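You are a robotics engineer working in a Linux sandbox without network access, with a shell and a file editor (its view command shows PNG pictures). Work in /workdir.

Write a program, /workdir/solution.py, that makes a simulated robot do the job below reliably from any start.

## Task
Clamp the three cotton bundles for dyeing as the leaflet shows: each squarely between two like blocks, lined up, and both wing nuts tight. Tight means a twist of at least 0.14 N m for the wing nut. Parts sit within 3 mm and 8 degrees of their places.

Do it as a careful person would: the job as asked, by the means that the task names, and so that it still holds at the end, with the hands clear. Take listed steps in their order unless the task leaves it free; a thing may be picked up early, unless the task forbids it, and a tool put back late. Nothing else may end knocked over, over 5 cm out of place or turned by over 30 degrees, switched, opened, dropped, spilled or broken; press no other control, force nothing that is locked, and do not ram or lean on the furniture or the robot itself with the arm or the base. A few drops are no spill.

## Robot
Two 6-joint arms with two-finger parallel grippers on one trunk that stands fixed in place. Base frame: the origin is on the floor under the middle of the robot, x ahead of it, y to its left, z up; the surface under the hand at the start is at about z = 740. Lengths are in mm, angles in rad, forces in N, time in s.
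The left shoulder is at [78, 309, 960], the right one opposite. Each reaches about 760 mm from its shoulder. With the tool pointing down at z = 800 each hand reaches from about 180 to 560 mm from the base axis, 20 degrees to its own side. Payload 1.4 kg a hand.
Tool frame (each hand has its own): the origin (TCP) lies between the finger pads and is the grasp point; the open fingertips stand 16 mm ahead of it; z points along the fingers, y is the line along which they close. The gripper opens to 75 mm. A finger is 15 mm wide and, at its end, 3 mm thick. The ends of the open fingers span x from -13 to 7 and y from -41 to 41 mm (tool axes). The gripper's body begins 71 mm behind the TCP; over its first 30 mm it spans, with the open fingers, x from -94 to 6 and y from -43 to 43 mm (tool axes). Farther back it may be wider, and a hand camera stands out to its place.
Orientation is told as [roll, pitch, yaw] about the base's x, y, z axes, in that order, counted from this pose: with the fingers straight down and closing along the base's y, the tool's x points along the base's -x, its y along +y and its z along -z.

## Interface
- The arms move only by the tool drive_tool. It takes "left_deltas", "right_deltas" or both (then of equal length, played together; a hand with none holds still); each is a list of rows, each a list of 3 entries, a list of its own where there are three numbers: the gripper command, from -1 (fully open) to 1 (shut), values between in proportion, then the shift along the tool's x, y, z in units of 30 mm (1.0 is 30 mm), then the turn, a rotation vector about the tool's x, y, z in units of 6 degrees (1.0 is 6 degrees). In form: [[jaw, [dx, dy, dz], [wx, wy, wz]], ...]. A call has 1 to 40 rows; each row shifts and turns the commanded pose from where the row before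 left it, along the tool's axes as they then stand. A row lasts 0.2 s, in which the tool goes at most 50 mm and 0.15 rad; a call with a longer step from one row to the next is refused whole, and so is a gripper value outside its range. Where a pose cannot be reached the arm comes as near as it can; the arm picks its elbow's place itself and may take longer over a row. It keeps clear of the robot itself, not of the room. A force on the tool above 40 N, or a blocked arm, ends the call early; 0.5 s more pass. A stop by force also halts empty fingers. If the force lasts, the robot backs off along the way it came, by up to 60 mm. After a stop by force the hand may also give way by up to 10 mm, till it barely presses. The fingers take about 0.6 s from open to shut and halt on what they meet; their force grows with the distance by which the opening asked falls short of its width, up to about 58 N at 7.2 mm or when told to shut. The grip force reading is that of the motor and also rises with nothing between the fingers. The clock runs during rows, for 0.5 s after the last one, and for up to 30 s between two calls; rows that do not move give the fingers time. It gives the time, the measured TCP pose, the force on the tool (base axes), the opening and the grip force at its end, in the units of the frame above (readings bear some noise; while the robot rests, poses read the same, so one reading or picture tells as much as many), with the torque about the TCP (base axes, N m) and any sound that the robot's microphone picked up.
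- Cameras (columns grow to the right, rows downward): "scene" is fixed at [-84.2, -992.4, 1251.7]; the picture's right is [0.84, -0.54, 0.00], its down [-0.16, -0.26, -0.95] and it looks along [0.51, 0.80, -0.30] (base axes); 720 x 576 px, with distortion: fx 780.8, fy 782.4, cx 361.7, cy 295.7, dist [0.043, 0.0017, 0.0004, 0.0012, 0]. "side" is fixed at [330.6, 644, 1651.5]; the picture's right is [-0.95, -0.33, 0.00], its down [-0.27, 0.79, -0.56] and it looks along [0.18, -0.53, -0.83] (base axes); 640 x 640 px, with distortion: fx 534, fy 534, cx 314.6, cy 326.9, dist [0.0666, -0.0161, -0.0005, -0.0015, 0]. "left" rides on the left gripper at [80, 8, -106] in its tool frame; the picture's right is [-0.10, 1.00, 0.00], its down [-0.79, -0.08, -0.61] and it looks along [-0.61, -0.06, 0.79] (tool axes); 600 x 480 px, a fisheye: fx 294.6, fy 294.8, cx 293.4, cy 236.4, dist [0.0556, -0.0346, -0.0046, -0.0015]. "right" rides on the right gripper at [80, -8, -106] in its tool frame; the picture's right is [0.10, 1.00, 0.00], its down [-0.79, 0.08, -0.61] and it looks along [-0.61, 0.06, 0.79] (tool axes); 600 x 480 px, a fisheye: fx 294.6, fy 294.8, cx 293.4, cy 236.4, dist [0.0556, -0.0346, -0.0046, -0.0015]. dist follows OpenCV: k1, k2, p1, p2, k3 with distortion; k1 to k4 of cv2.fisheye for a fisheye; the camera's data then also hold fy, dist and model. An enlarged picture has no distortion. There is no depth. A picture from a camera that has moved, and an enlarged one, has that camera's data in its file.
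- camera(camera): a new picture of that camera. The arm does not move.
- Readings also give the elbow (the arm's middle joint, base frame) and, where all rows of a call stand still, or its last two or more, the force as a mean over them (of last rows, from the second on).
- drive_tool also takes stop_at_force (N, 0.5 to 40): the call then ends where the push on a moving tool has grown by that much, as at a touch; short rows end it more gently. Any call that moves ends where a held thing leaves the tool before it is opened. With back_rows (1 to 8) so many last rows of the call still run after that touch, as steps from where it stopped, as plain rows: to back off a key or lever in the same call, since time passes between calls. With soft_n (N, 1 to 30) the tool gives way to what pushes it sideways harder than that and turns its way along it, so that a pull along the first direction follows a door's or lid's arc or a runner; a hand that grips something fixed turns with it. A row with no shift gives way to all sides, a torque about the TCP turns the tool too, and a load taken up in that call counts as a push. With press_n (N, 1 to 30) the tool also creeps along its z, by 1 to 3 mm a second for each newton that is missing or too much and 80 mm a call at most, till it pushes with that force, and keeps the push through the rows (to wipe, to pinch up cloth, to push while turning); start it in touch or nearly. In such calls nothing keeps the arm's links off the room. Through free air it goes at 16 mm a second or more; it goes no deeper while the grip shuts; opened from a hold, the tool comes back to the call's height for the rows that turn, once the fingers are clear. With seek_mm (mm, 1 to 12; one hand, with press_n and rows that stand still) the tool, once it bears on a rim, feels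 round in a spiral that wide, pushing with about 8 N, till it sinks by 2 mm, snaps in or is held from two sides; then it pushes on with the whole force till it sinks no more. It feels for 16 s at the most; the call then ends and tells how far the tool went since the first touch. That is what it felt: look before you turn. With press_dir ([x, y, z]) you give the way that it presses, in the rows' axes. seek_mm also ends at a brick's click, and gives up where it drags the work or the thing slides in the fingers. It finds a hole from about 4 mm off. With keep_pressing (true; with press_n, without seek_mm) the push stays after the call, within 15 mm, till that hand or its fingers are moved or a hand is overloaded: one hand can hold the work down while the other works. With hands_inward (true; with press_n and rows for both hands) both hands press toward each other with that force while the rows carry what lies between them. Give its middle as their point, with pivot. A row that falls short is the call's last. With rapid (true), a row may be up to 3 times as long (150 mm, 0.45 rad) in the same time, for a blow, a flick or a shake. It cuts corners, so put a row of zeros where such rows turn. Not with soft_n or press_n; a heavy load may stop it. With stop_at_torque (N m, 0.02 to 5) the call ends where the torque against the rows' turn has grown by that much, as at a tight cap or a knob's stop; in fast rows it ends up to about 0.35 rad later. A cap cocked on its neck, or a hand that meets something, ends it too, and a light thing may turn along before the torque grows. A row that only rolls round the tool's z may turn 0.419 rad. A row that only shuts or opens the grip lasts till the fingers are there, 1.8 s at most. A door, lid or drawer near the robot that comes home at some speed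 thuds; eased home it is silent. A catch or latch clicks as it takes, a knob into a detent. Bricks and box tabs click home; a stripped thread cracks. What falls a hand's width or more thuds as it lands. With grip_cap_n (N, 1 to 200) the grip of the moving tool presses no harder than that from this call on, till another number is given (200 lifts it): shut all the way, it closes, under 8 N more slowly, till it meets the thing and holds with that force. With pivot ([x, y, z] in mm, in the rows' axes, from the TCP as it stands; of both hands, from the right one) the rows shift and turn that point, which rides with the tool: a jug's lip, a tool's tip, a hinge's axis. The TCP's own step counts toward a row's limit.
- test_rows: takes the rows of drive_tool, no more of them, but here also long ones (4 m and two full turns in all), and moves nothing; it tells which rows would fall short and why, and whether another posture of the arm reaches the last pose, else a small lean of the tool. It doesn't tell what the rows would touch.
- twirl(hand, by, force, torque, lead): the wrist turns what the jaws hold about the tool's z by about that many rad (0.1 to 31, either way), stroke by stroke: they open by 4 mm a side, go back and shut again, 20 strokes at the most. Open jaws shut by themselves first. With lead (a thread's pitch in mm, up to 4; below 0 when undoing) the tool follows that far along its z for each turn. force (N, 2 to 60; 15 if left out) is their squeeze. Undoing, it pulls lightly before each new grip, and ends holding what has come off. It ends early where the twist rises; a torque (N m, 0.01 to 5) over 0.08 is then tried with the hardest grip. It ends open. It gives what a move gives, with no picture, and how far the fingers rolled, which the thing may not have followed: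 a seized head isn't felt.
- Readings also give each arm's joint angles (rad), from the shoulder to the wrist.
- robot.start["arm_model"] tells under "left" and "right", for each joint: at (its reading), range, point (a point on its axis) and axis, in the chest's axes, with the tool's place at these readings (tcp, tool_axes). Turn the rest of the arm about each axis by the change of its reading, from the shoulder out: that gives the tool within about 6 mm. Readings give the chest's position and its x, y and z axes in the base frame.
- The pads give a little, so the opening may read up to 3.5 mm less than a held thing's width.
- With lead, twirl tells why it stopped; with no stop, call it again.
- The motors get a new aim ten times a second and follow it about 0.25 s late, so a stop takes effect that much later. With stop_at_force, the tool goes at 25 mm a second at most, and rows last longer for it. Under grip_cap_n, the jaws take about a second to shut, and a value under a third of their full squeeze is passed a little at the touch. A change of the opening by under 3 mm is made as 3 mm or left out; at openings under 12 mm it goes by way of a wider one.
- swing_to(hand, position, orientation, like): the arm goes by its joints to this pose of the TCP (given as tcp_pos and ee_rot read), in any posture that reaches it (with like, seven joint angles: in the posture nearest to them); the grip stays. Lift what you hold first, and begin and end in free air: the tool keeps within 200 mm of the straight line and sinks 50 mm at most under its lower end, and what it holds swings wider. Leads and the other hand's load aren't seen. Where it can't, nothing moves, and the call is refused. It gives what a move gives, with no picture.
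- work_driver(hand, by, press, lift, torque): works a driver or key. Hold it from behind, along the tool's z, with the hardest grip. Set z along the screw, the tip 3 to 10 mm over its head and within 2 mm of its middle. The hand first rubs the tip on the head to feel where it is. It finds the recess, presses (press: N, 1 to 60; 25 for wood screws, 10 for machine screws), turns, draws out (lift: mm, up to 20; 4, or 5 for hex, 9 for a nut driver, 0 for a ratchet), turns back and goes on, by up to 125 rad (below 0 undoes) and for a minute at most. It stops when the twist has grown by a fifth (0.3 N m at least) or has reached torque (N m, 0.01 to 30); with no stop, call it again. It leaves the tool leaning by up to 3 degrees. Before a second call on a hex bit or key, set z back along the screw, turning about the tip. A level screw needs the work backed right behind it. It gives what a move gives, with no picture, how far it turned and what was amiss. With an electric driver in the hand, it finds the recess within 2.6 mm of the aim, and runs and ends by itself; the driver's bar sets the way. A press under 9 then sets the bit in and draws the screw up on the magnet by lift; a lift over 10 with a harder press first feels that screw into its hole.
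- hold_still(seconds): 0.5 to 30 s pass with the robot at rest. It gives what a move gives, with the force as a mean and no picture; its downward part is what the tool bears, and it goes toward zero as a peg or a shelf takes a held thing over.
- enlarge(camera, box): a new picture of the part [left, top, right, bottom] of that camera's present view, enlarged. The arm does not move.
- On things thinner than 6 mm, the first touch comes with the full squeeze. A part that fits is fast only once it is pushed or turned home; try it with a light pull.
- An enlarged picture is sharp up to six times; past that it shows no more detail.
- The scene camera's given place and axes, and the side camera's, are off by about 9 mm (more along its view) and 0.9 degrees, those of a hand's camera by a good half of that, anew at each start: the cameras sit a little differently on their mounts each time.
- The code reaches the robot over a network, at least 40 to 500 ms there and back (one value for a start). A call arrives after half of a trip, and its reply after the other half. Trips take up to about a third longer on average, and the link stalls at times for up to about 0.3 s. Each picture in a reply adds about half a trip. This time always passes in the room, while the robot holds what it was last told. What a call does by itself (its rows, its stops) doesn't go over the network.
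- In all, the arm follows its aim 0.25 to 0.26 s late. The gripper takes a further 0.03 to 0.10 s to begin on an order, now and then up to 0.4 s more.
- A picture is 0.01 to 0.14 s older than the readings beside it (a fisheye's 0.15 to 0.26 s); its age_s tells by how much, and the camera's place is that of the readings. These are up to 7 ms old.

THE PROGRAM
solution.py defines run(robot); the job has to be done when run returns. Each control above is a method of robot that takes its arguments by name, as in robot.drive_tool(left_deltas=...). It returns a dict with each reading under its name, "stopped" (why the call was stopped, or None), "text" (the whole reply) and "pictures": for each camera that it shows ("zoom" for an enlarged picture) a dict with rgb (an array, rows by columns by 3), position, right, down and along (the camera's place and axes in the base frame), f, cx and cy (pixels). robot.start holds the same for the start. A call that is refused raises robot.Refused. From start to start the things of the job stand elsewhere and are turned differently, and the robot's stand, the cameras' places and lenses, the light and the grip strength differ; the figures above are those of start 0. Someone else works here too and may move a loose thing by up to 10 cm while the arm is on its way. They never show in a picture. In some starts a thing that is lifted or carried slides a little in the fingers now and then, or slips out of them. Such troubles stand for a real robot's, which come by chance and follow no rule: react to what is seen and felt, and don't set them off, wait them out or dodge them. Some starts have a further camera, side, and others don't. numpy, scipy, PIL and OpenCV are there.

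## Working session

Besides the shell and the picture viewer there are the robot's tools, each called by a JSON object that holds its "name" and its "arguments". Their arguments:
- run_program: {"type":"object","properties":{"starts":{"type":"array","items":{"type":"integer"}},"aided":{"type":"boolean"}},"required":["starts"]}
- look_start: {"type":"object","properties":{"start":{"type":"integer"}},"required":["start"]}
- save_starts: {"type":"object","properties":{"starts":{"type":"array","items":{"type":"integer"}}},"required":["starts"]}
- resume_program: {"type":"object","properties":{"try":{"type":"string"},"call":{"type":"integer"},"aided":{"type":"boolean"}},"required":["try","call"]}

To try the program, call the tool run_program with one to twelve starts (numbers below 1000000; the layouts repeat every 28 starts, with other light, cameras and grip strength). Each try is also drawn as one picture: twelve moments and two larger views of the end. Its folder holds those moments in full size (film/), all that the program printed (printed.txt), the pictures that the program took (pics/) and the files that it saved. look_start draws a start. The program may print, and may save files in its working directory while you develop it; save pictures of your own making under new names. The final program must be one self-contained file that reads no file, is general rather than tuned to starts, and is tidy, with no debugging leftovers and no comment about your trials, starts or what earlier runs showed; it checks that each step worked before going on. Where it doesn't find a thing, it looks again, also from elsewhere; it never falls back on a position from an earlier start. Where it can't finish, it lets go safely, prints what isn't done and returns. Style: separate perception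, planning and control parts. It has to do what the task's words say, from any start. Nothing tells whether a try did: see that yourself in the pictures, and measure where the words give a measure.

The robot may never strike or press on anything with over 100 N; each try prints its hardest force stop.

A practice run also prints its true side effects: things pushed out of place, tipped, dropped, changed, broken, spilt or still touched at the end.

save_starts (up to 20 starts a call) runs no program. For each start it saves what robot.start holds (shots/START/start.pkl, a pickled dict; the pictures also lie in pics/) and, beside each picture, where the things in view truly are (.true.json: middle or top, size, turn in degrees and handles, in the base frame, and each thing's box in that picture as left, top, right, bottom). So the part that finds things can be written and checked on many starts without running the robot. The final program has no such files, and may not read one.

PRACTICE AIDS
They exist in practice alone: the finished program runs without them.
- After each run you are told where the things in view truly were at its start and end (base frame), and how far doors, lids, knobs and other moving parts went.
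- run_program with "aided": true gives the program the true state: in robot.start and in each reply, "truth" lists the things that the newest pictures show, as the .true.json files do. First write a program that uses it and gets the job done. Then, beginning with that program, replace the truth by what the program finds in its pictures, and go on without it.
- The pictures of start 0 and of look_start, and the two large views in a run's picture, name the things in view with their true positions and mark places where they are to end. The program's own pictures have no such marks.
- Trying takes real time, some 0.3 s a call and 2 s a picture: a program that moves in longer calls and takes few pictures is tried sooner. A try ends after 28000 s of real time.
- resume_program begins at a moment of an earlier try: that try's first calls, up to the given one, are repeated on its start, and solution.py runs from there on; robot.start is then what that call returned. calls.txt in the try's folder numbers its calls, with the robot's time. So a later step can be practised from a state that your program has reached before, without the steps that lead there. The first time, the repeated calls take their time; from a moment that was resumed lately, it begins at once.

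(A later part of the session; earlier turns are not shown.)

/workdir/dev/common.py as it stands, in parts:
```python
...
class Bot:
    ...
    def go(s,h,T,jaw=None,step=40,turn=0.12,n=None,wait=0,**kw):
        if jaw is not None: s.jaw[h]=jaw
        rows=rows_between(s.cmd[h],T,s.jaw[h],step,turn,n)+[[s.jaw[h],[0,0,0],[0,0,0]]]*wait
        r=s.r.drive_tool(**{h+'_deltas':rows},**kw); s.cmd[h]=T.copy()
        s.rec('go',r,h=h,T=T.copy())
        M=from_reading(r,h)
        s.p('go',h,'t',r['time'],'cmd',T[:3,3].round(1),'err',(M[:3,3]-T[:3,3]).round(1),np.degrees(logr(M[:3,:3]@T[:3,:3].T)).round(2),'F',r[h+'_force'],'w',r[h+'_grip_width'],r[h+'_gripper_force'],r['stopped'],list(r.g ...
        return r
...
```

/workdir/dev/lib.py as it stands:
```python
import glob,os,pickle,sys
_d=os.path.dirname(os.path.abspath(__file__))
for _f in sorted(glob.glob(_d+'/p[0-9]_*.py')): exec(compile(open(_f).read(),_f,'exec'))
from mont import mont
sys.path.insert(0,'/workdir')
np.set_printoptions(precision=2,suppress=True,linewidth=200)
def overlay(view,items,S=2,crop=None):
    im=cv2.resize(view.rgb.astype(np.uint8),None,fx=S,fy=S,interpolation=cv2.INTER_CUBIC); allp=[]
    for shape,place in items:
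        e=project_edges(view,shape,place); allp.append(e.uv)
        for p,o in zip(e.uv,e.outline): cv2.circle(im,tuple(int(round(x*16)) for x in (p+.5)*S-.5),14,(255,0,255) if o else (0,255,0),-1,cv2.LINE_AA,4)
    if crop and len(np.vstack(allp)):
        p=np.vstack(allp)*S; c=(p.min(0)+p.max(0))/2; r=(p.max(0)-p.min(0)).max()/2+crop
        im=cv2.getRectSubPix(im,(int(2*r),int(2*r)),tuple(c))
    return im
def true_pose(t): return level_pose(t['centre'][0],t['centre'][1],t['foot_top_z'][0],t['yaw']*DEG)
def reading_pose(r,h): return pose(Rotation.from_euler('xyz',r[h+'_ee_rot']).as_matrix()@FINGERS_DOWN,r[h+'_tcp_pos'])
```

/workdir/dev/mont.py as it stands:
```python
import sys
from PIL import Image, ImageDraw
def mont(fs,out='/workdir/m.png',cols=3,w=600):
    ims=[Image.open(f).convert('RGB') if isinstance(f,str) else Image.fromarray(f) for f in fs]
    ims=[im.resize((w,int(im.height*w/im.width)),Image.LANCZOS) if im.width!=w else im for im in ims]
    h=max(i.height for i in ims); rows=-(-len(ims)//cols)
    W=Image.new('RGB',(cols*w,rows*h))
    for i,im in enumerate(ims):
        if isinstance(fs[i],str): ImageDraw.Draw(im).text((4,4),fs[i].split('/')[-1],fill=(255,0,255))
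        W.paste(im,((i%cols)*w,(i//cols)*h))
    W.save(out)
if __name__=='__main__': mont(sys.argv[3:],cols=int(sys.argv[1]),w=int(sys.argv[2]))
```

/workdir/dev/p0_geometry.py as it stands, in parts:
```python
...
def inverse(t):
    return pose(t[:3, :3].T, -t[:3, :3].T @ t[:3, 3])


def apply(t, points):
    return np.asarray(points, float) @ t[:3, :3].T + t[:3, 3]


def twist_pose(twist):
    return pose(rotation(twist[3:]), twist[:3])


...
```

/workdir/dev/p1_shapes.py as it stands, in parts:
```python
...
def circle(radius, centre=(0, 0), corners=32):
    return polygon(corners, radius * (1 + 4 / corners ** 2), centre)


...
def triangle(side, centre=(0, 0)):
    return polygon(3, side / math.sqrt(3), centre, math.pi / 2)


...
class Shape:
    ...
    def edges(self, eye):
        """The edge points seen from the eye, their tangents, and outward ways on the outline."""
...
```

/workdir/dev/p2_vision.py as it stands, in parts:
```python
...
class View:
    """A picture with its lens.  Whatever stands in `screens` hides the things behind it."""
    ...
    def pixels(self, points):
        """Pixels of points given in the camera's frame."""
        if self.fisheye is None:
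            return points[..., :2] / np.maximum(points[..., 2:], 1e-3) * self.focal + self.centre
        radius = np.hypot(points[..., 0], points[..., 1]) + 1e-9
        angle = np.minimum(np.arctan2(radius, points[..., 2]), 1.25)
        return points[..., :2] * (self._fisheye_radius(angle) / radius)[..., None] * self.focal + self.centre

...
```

View /workdir/m.png

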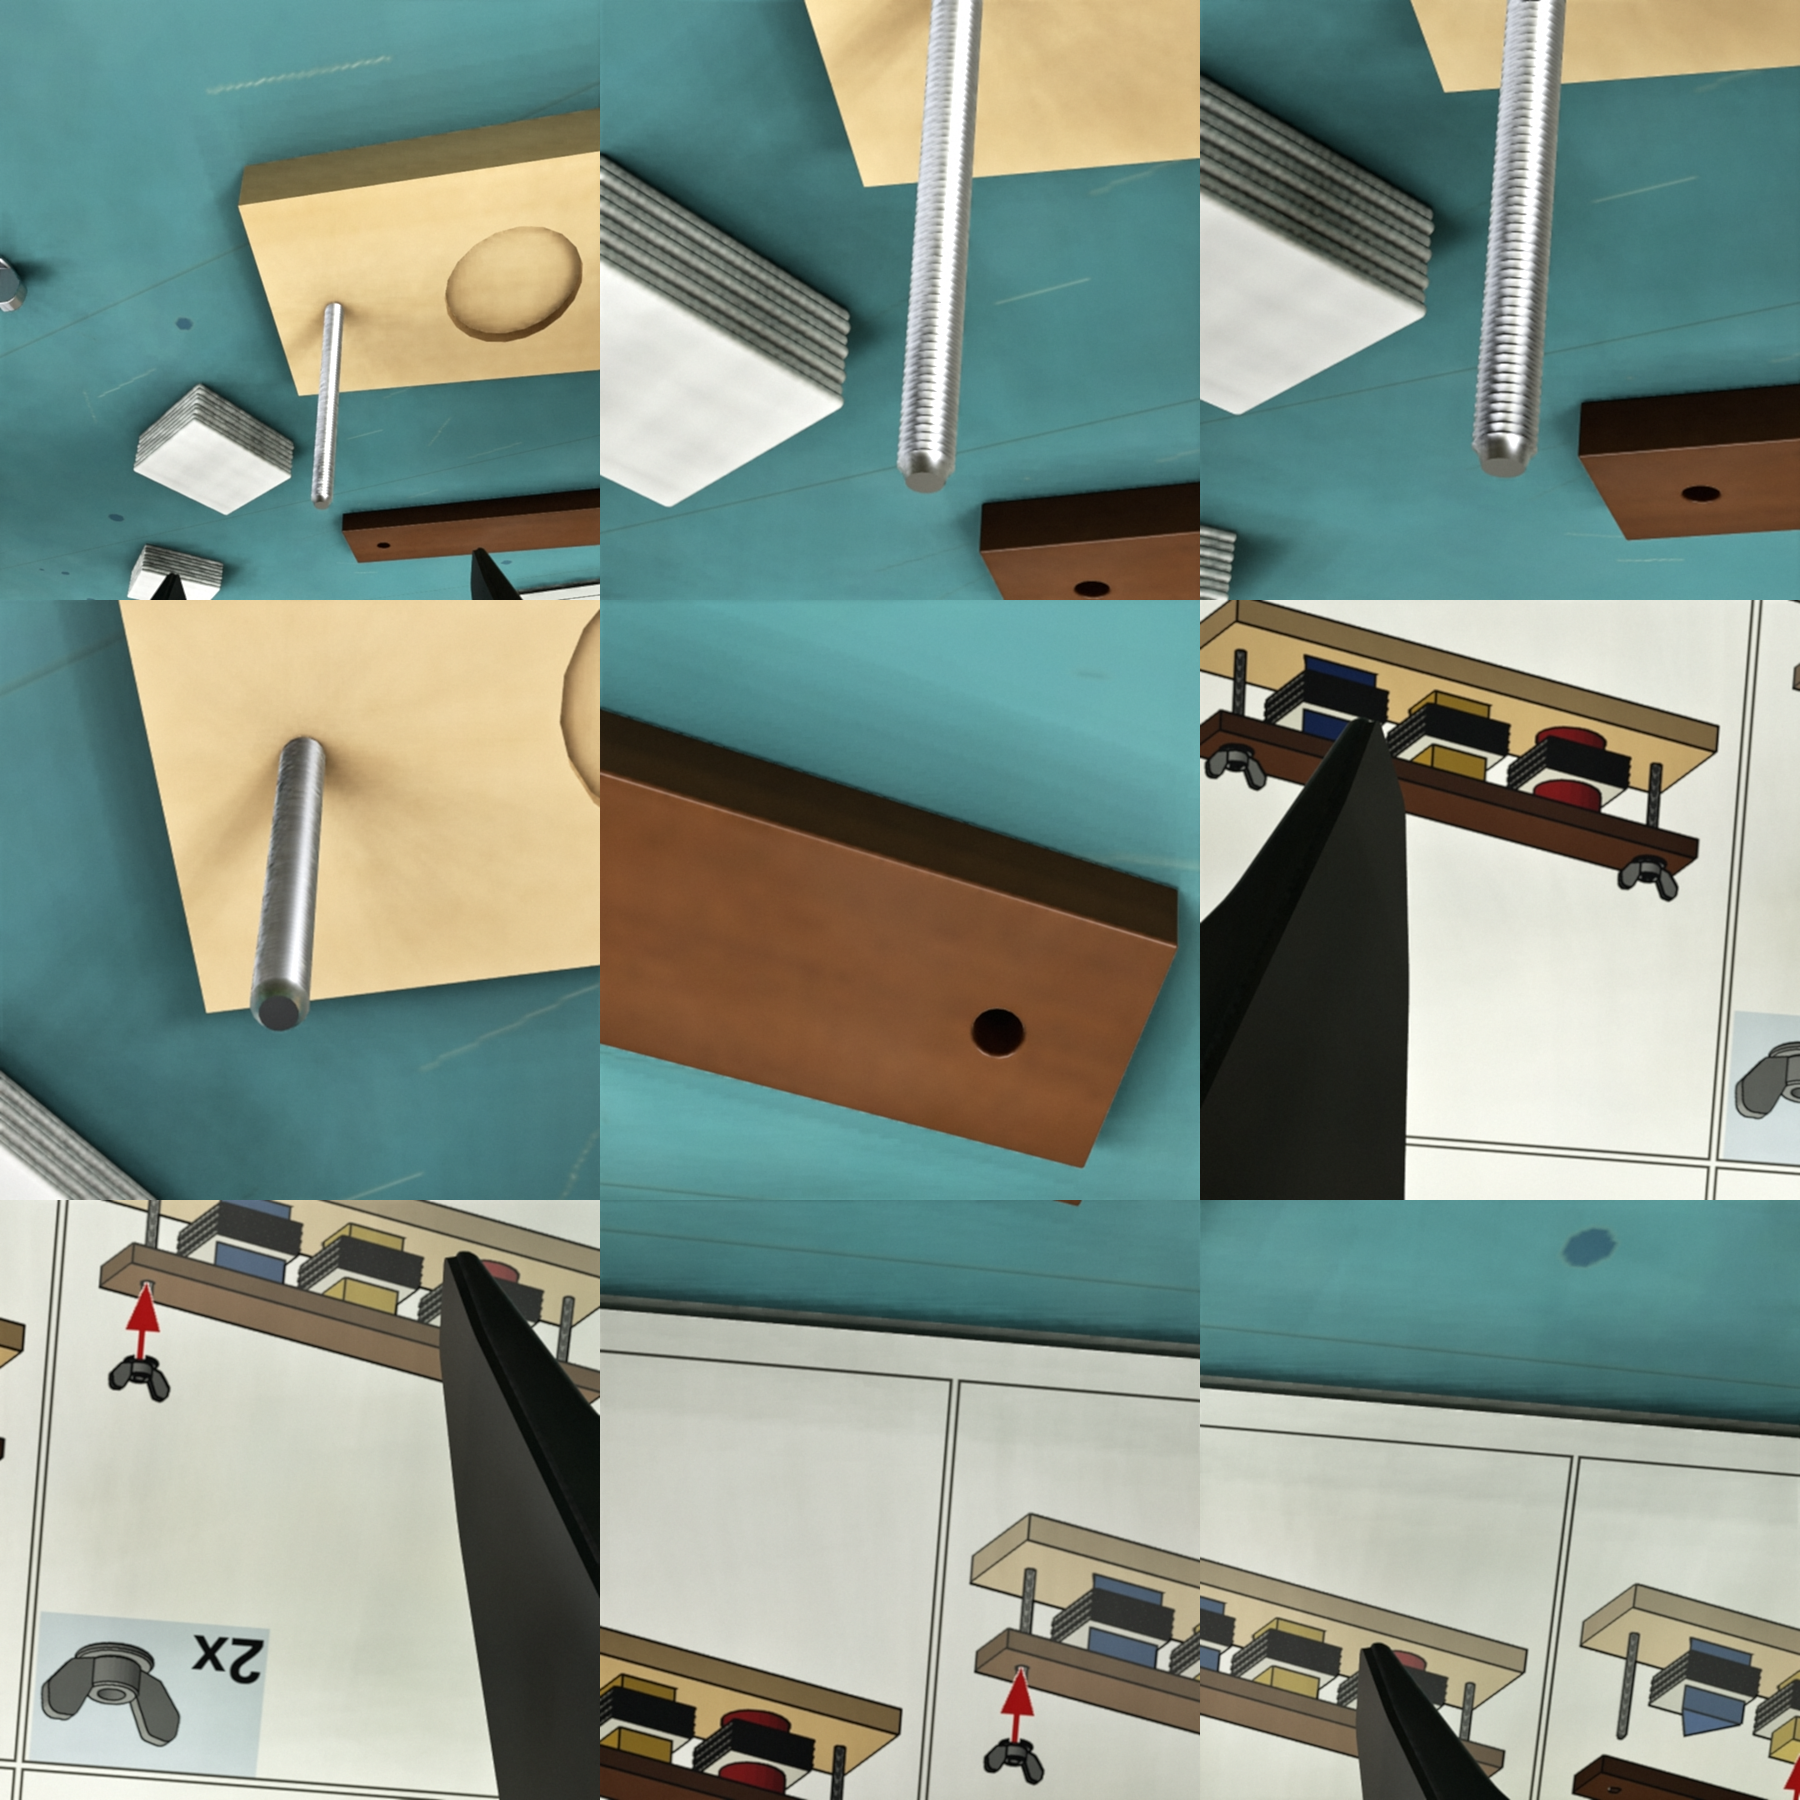

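```bash
cd /workdir/dev && cat > g8.py <<'E'
from lib import *
L=pickle.load(open('/workdir/runs/006_start14/log.pkl','rb'))
z=[list(r['pictures'].values())[0]['rgb'] for k,a,r in L if k=='zoom']
g=lambda im:(255*(im/255.)**.55).astype(np.uint8)
out=pickle.load(open('cal.pkl','rb'))
lf=[r for r in out[22] if r[0]=='zoom'][0][1]['rgb'][500:560,200:310]
mont(z[18:22]+[g(z[0]),g(z[2]),g(z[3]),g(z[5]),cv2.resize(lf,(600,327),interpolation=cv2.INTER_CUBIC)],cols=3,w=600)
E
python3 g8.py; cat e3.py
```

```text
def proj(p,P):
    d=np.array(P)-p['position']; z=d@p['along']; return np.array([p['f']*(d@p['right'])/z+p['cx'],p['f']*(d@p['down'])/z+p['cy']]),p['f']/z
def run(robot):
    b=Bot(robot); rad=np.radians; h='right'
    sc=robot.start['pictures']['scene']
    try:
        for hh in('left','right'):
            for j in(-1,-.4,.2,1,-1):
                b.go(hh,b.cmd[hh],jaw=j,wait=4); b.zoom(hh,[150,150,450,390])
        p=np.array([400,-200,sc['position'][2]*0+900]); d=p-sc['position']; a=np.arctan2(d[1],d[0])
        for yaw,j in((a-np.pi/2,-1),(a,-1),(a,0.2)):
            T=tool(p,yaw,0); b.go(h,T,jaw=j,wait=4)
            c,k=proj(sc,p+[0,0,40]+30*np.array([np.cos(yaw),np.sin(yaw),0])); b.zoom('scene',[*(c-k*75),*(c+k*75)])
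            c,k=proj(sc,p+[0,0,90]); b.zoom('scene',[*(c-k*160),*(c+k*160)])
        for t in robot.start['truth']:
            if 'nut' in t['name']:
                c,k=proj(sc,t['centre']); b.zoom('scene',[*(c-k*50),*(c+k*50)])
        n=[t for t in robot.start['truth'] if 'nut' in t['name']][0]; c=np.array(n['centre'][:2]); y=rad(n['yaw']); az=np.arctan2(c[1]+300,c[0]-60)
        for k in range(4):
            yy=y+k*np.pi/4; yy=az+(yy-az+np.pi/2)%np.pi-np.pi/2
            b.go(h,tool([*c,830],yy),jaw=-1); b.go(h,tool([*c,785],yy),wait=2); b.zoom(h,[220,80,380,240]); b.go(h,tool([*c,830],yy))
    finally: b.save()
```

View /workdir/m.png

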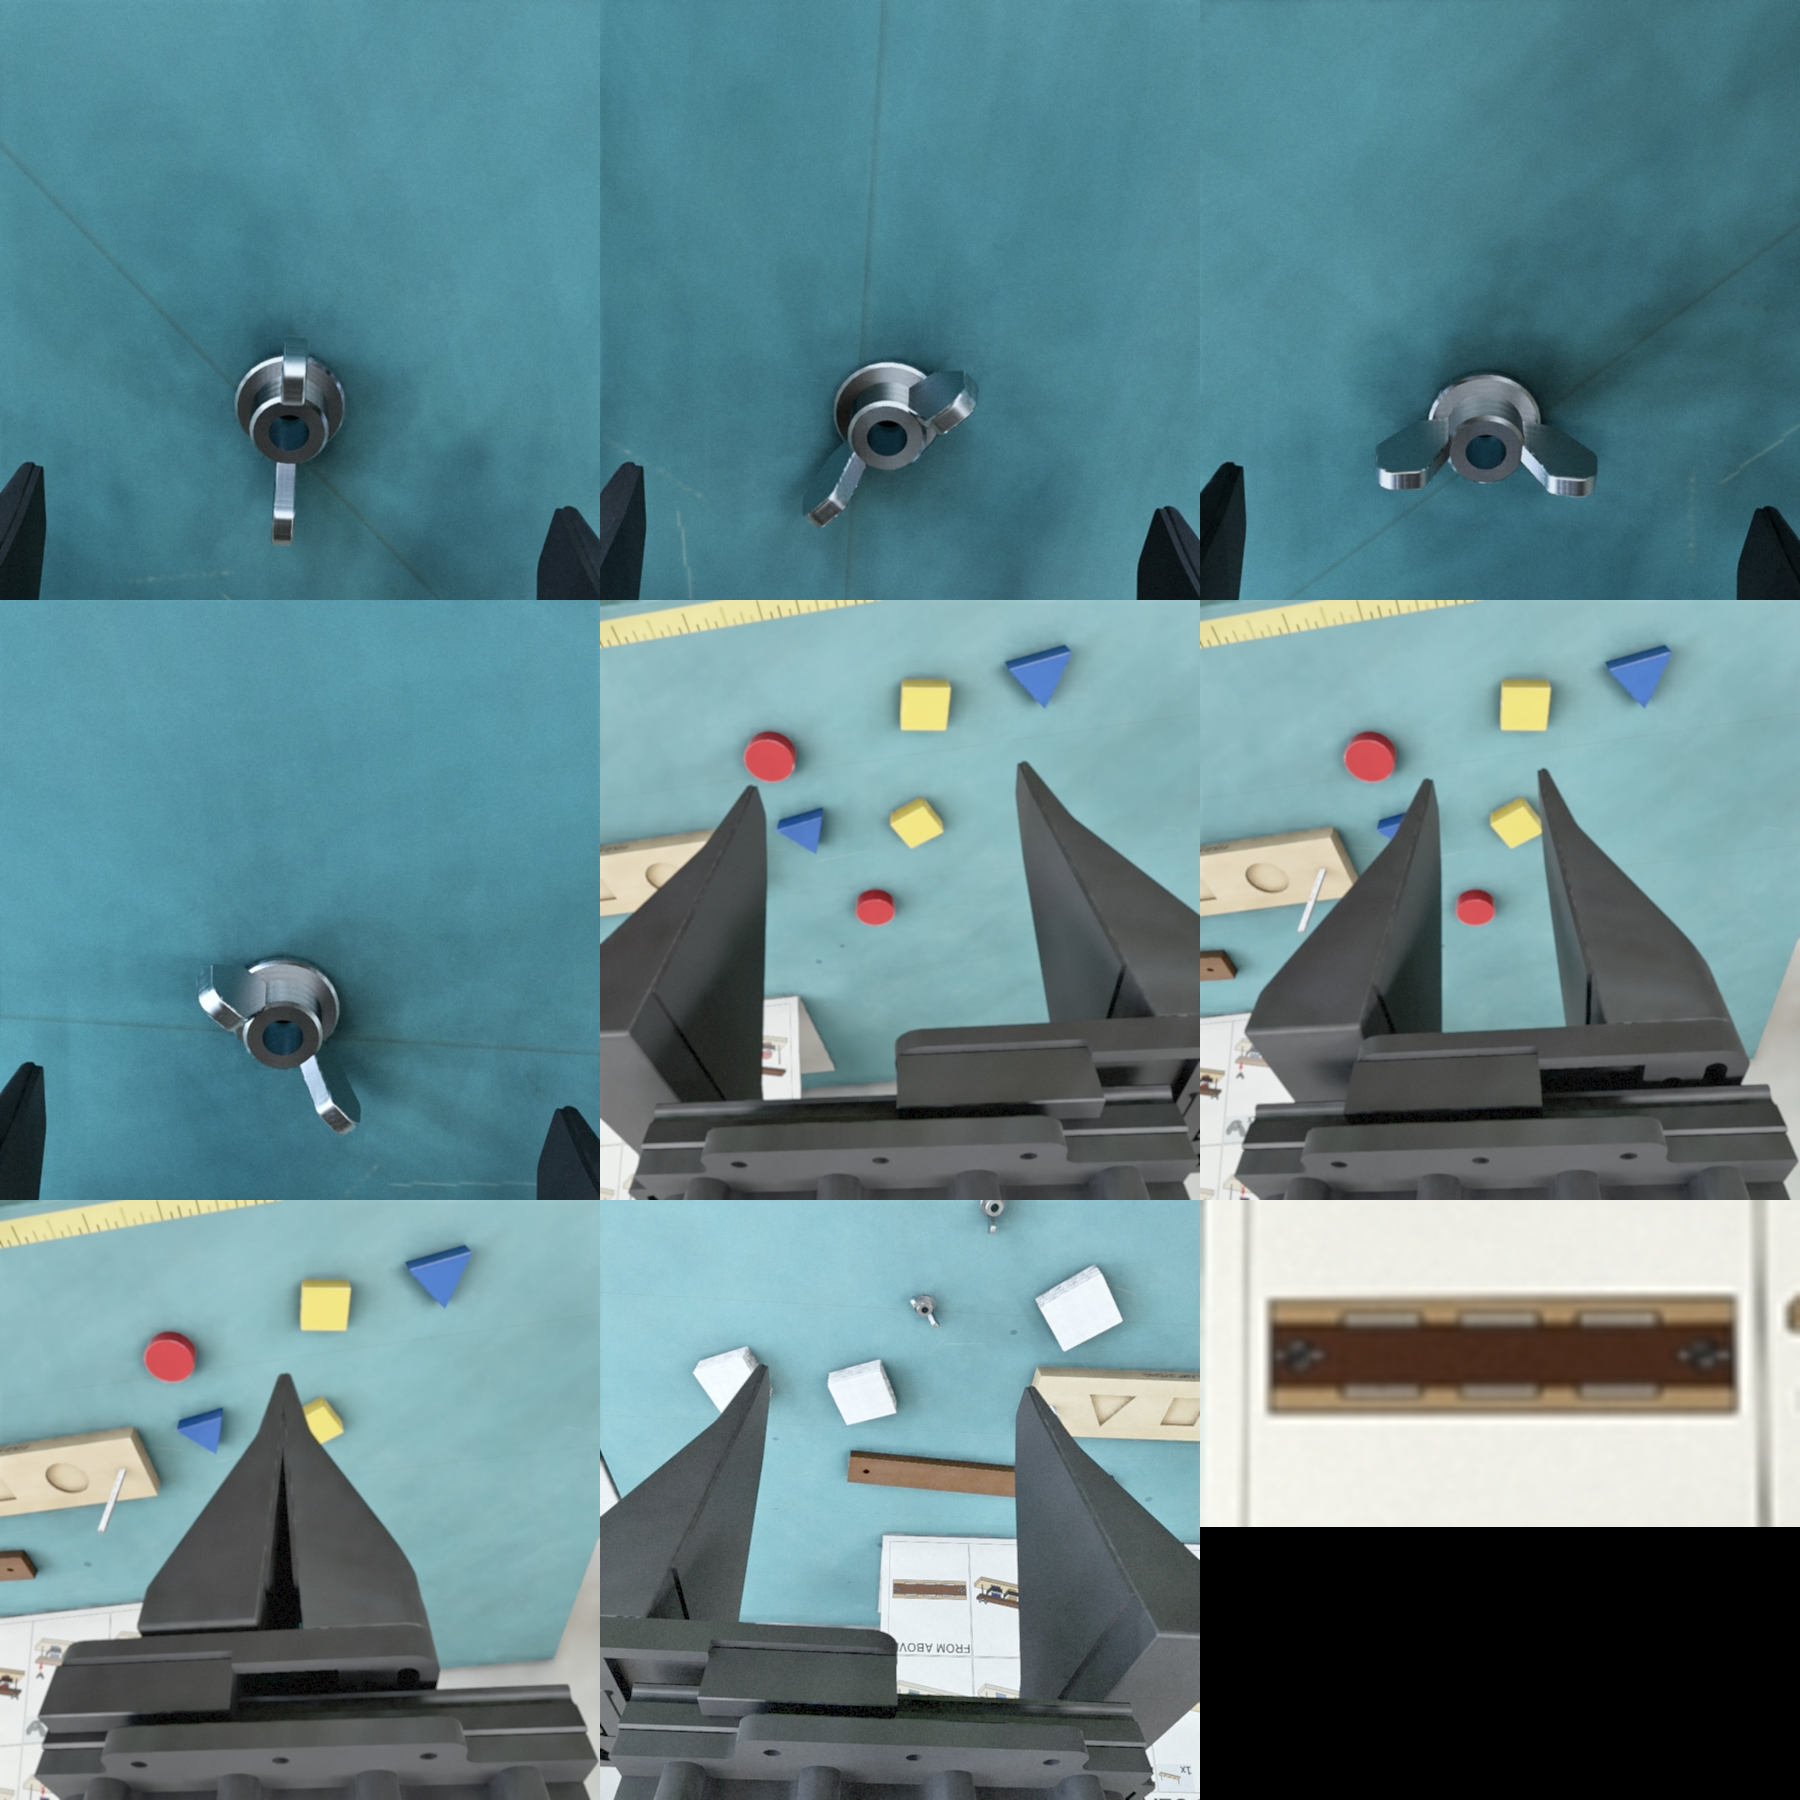

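```bash
cd /workdir/dev
cat > g9.py <<'E'
from lib import *
from scipy.optimize import least_squares
from scipy.ndimage import distance_transform_edt as edt, map_coordinates
L=pickle.load(open('/workdir/runs/006_start14/log.pkl','rb'))
D=[]
for k,a,r in L[:20]:
    if k=='go': last=r; continue
    h=a['c']; v=View(list(r['pictures'].values())[0]); cam=inverse(reading_pose(last,h))@v.pose
    g=cv2.GaussianBlur(v.rgb,(0,0),.7).max(-1); big=cv2.resize(g,None,fx=3,fy=3,interpolation=cv2.INTER_CUBIC)
    bg=np.median(g[200:300,280:320]) if last[h+'_grip_width']>40 else np.median(g[200:260,60:120]); m=big<(bg+25)/2
    sd=(edt(~m)-edt(m))/3
    D.append((h,v,cam,last[h+'_grip_width'],sd)); print(h,last[h+'_grip_width'],cam[:3,3],bg)
D=[d for i,d in enumerate(D) if i not in(4,9)]
# outer polyline (x,y,z) and back polyline (x,y,z)
x0=np.array([6.5,3,16, 6.5,6,-5, 6.5,22,-52,  -6,0,16, -20,0,2, -44,0,-18],float)
def lines(p):
    P=p.reshape(-1,3); A,Dk,E,C,G,H=P; B=A*[1,0,1]
    seg=lambda a,b,n:a+(b-a)*((np.arange(n)+.5)/n)[:,None]
    return np.vstack([seg(A,Dk,14),seg(Dk,E,20),seg(A,B,3)]),np.vstack([seg(B,C,6),seg(C,G,10),seg(G,H,10)])
def proj(x):
    out=[]
    for h,v,cam,w,sd in D:
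        m=twist_pose(x[18:24] if h=='left' else x[24:30]); o,b=lines(x[:18]); P=np.vstack([o,b]) if w>20 else o
        P=P+[0,w/2,0]; P=np.vstack([P,P*[1,-1,1]]); out.append(v.pixels(apply(inverse(m@cam),P)))
    return out
def fun(x):
    r=[]
    for uv,(h,v,cam,w,sd) in zip(proj(x),D):
        ok=(uv[:,0]>2)&(uv[:,0]<597)&(uv[:,1]<410); r.append(map_coordinates(sd,[(uv[:,1]+.5)*3-.5,(uv[:,0]+.5)*3-.5],order=1,mode='nearest')*ok)
    sig=np.r_[.05,2,.05, 3,10,10, 3,10,1, 3,.5,.3, .5,.3,10, .5,.3,10]
    return np.r_[np.concatenate(r),(x[:18]-x0)/sig,x[18:]/np.tile([5,5,5,.004,.004,.004],2)]
x=np.r_[x0,np.zeros(12)]
for sc in(8,3,1,.5): x=least_squares(fun,x,loss='cauchy',f_scale=sc,x_scale=np.r_[np.ones(18),np.tile([1,1,1,.01,.01,.01],2)],diff_step=None,max_nfev=40).x
print(x[:18].reshape(-1,3)); print(x[18:21],x[21:24]/DEG,x[24:27],x[27:]/DEG,np.median(abs(fun(x))))
ims=[]
for uv,d in zip(proj(x),D):
    im=(255*(d[1].rgb/255)**.6).astype(np.uint8).copy()
    for p in uv: cv2.circle(im,tuple(int(t*16) for t in p),14,(255,0,255),-1,cv2.LINE_AA,4)
    ims.append(im[120:480])
mont([ims[i] for i in(0,2,4,6)],cols=2,w=800)
E
python3 g9.py
```

```text
left 75.0 [  78.76    6.79 -107.2 ] 147.9178
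left 52.9 [  78.88    6.89 -106.94] 150.16614
left 29.9 [  78.87    6.86 -106.94] 138.12073
left 0.0 [  78.87    6.86 -106.94] 140.59293
left 75.0 [  78.87    6.86 -106.94] 144.88806
right 75.0 [  78.93   -7.93 -105.87] 133.34398
right 52.9 [  78.93   -7.93 -105.87] 129.96869
right 29.9 [  78.93   -7.93 -105.87] 162.96373
right 0.0 [  78.93   -7.93 -105.87] 150.76103
right 75.0 [  78.93   -7.93 -105.87] 123.52587
[[  6.5    2.53  16.  ]
 [  7.81   6.31 -12.76]
 [  8.95  21.3  -50.81]
 [ -4.74   0.36  18.2 ]
 [-19.29   0.29   2.2 ]
 [-39.19   1.58 -21.13]]
[1.12 0.35 2.69] [0.24 0.59 0.24] [ 1.92 -3.54  0.35] [ 0.17 -0.01  0.31] 0.5767063540394519
```

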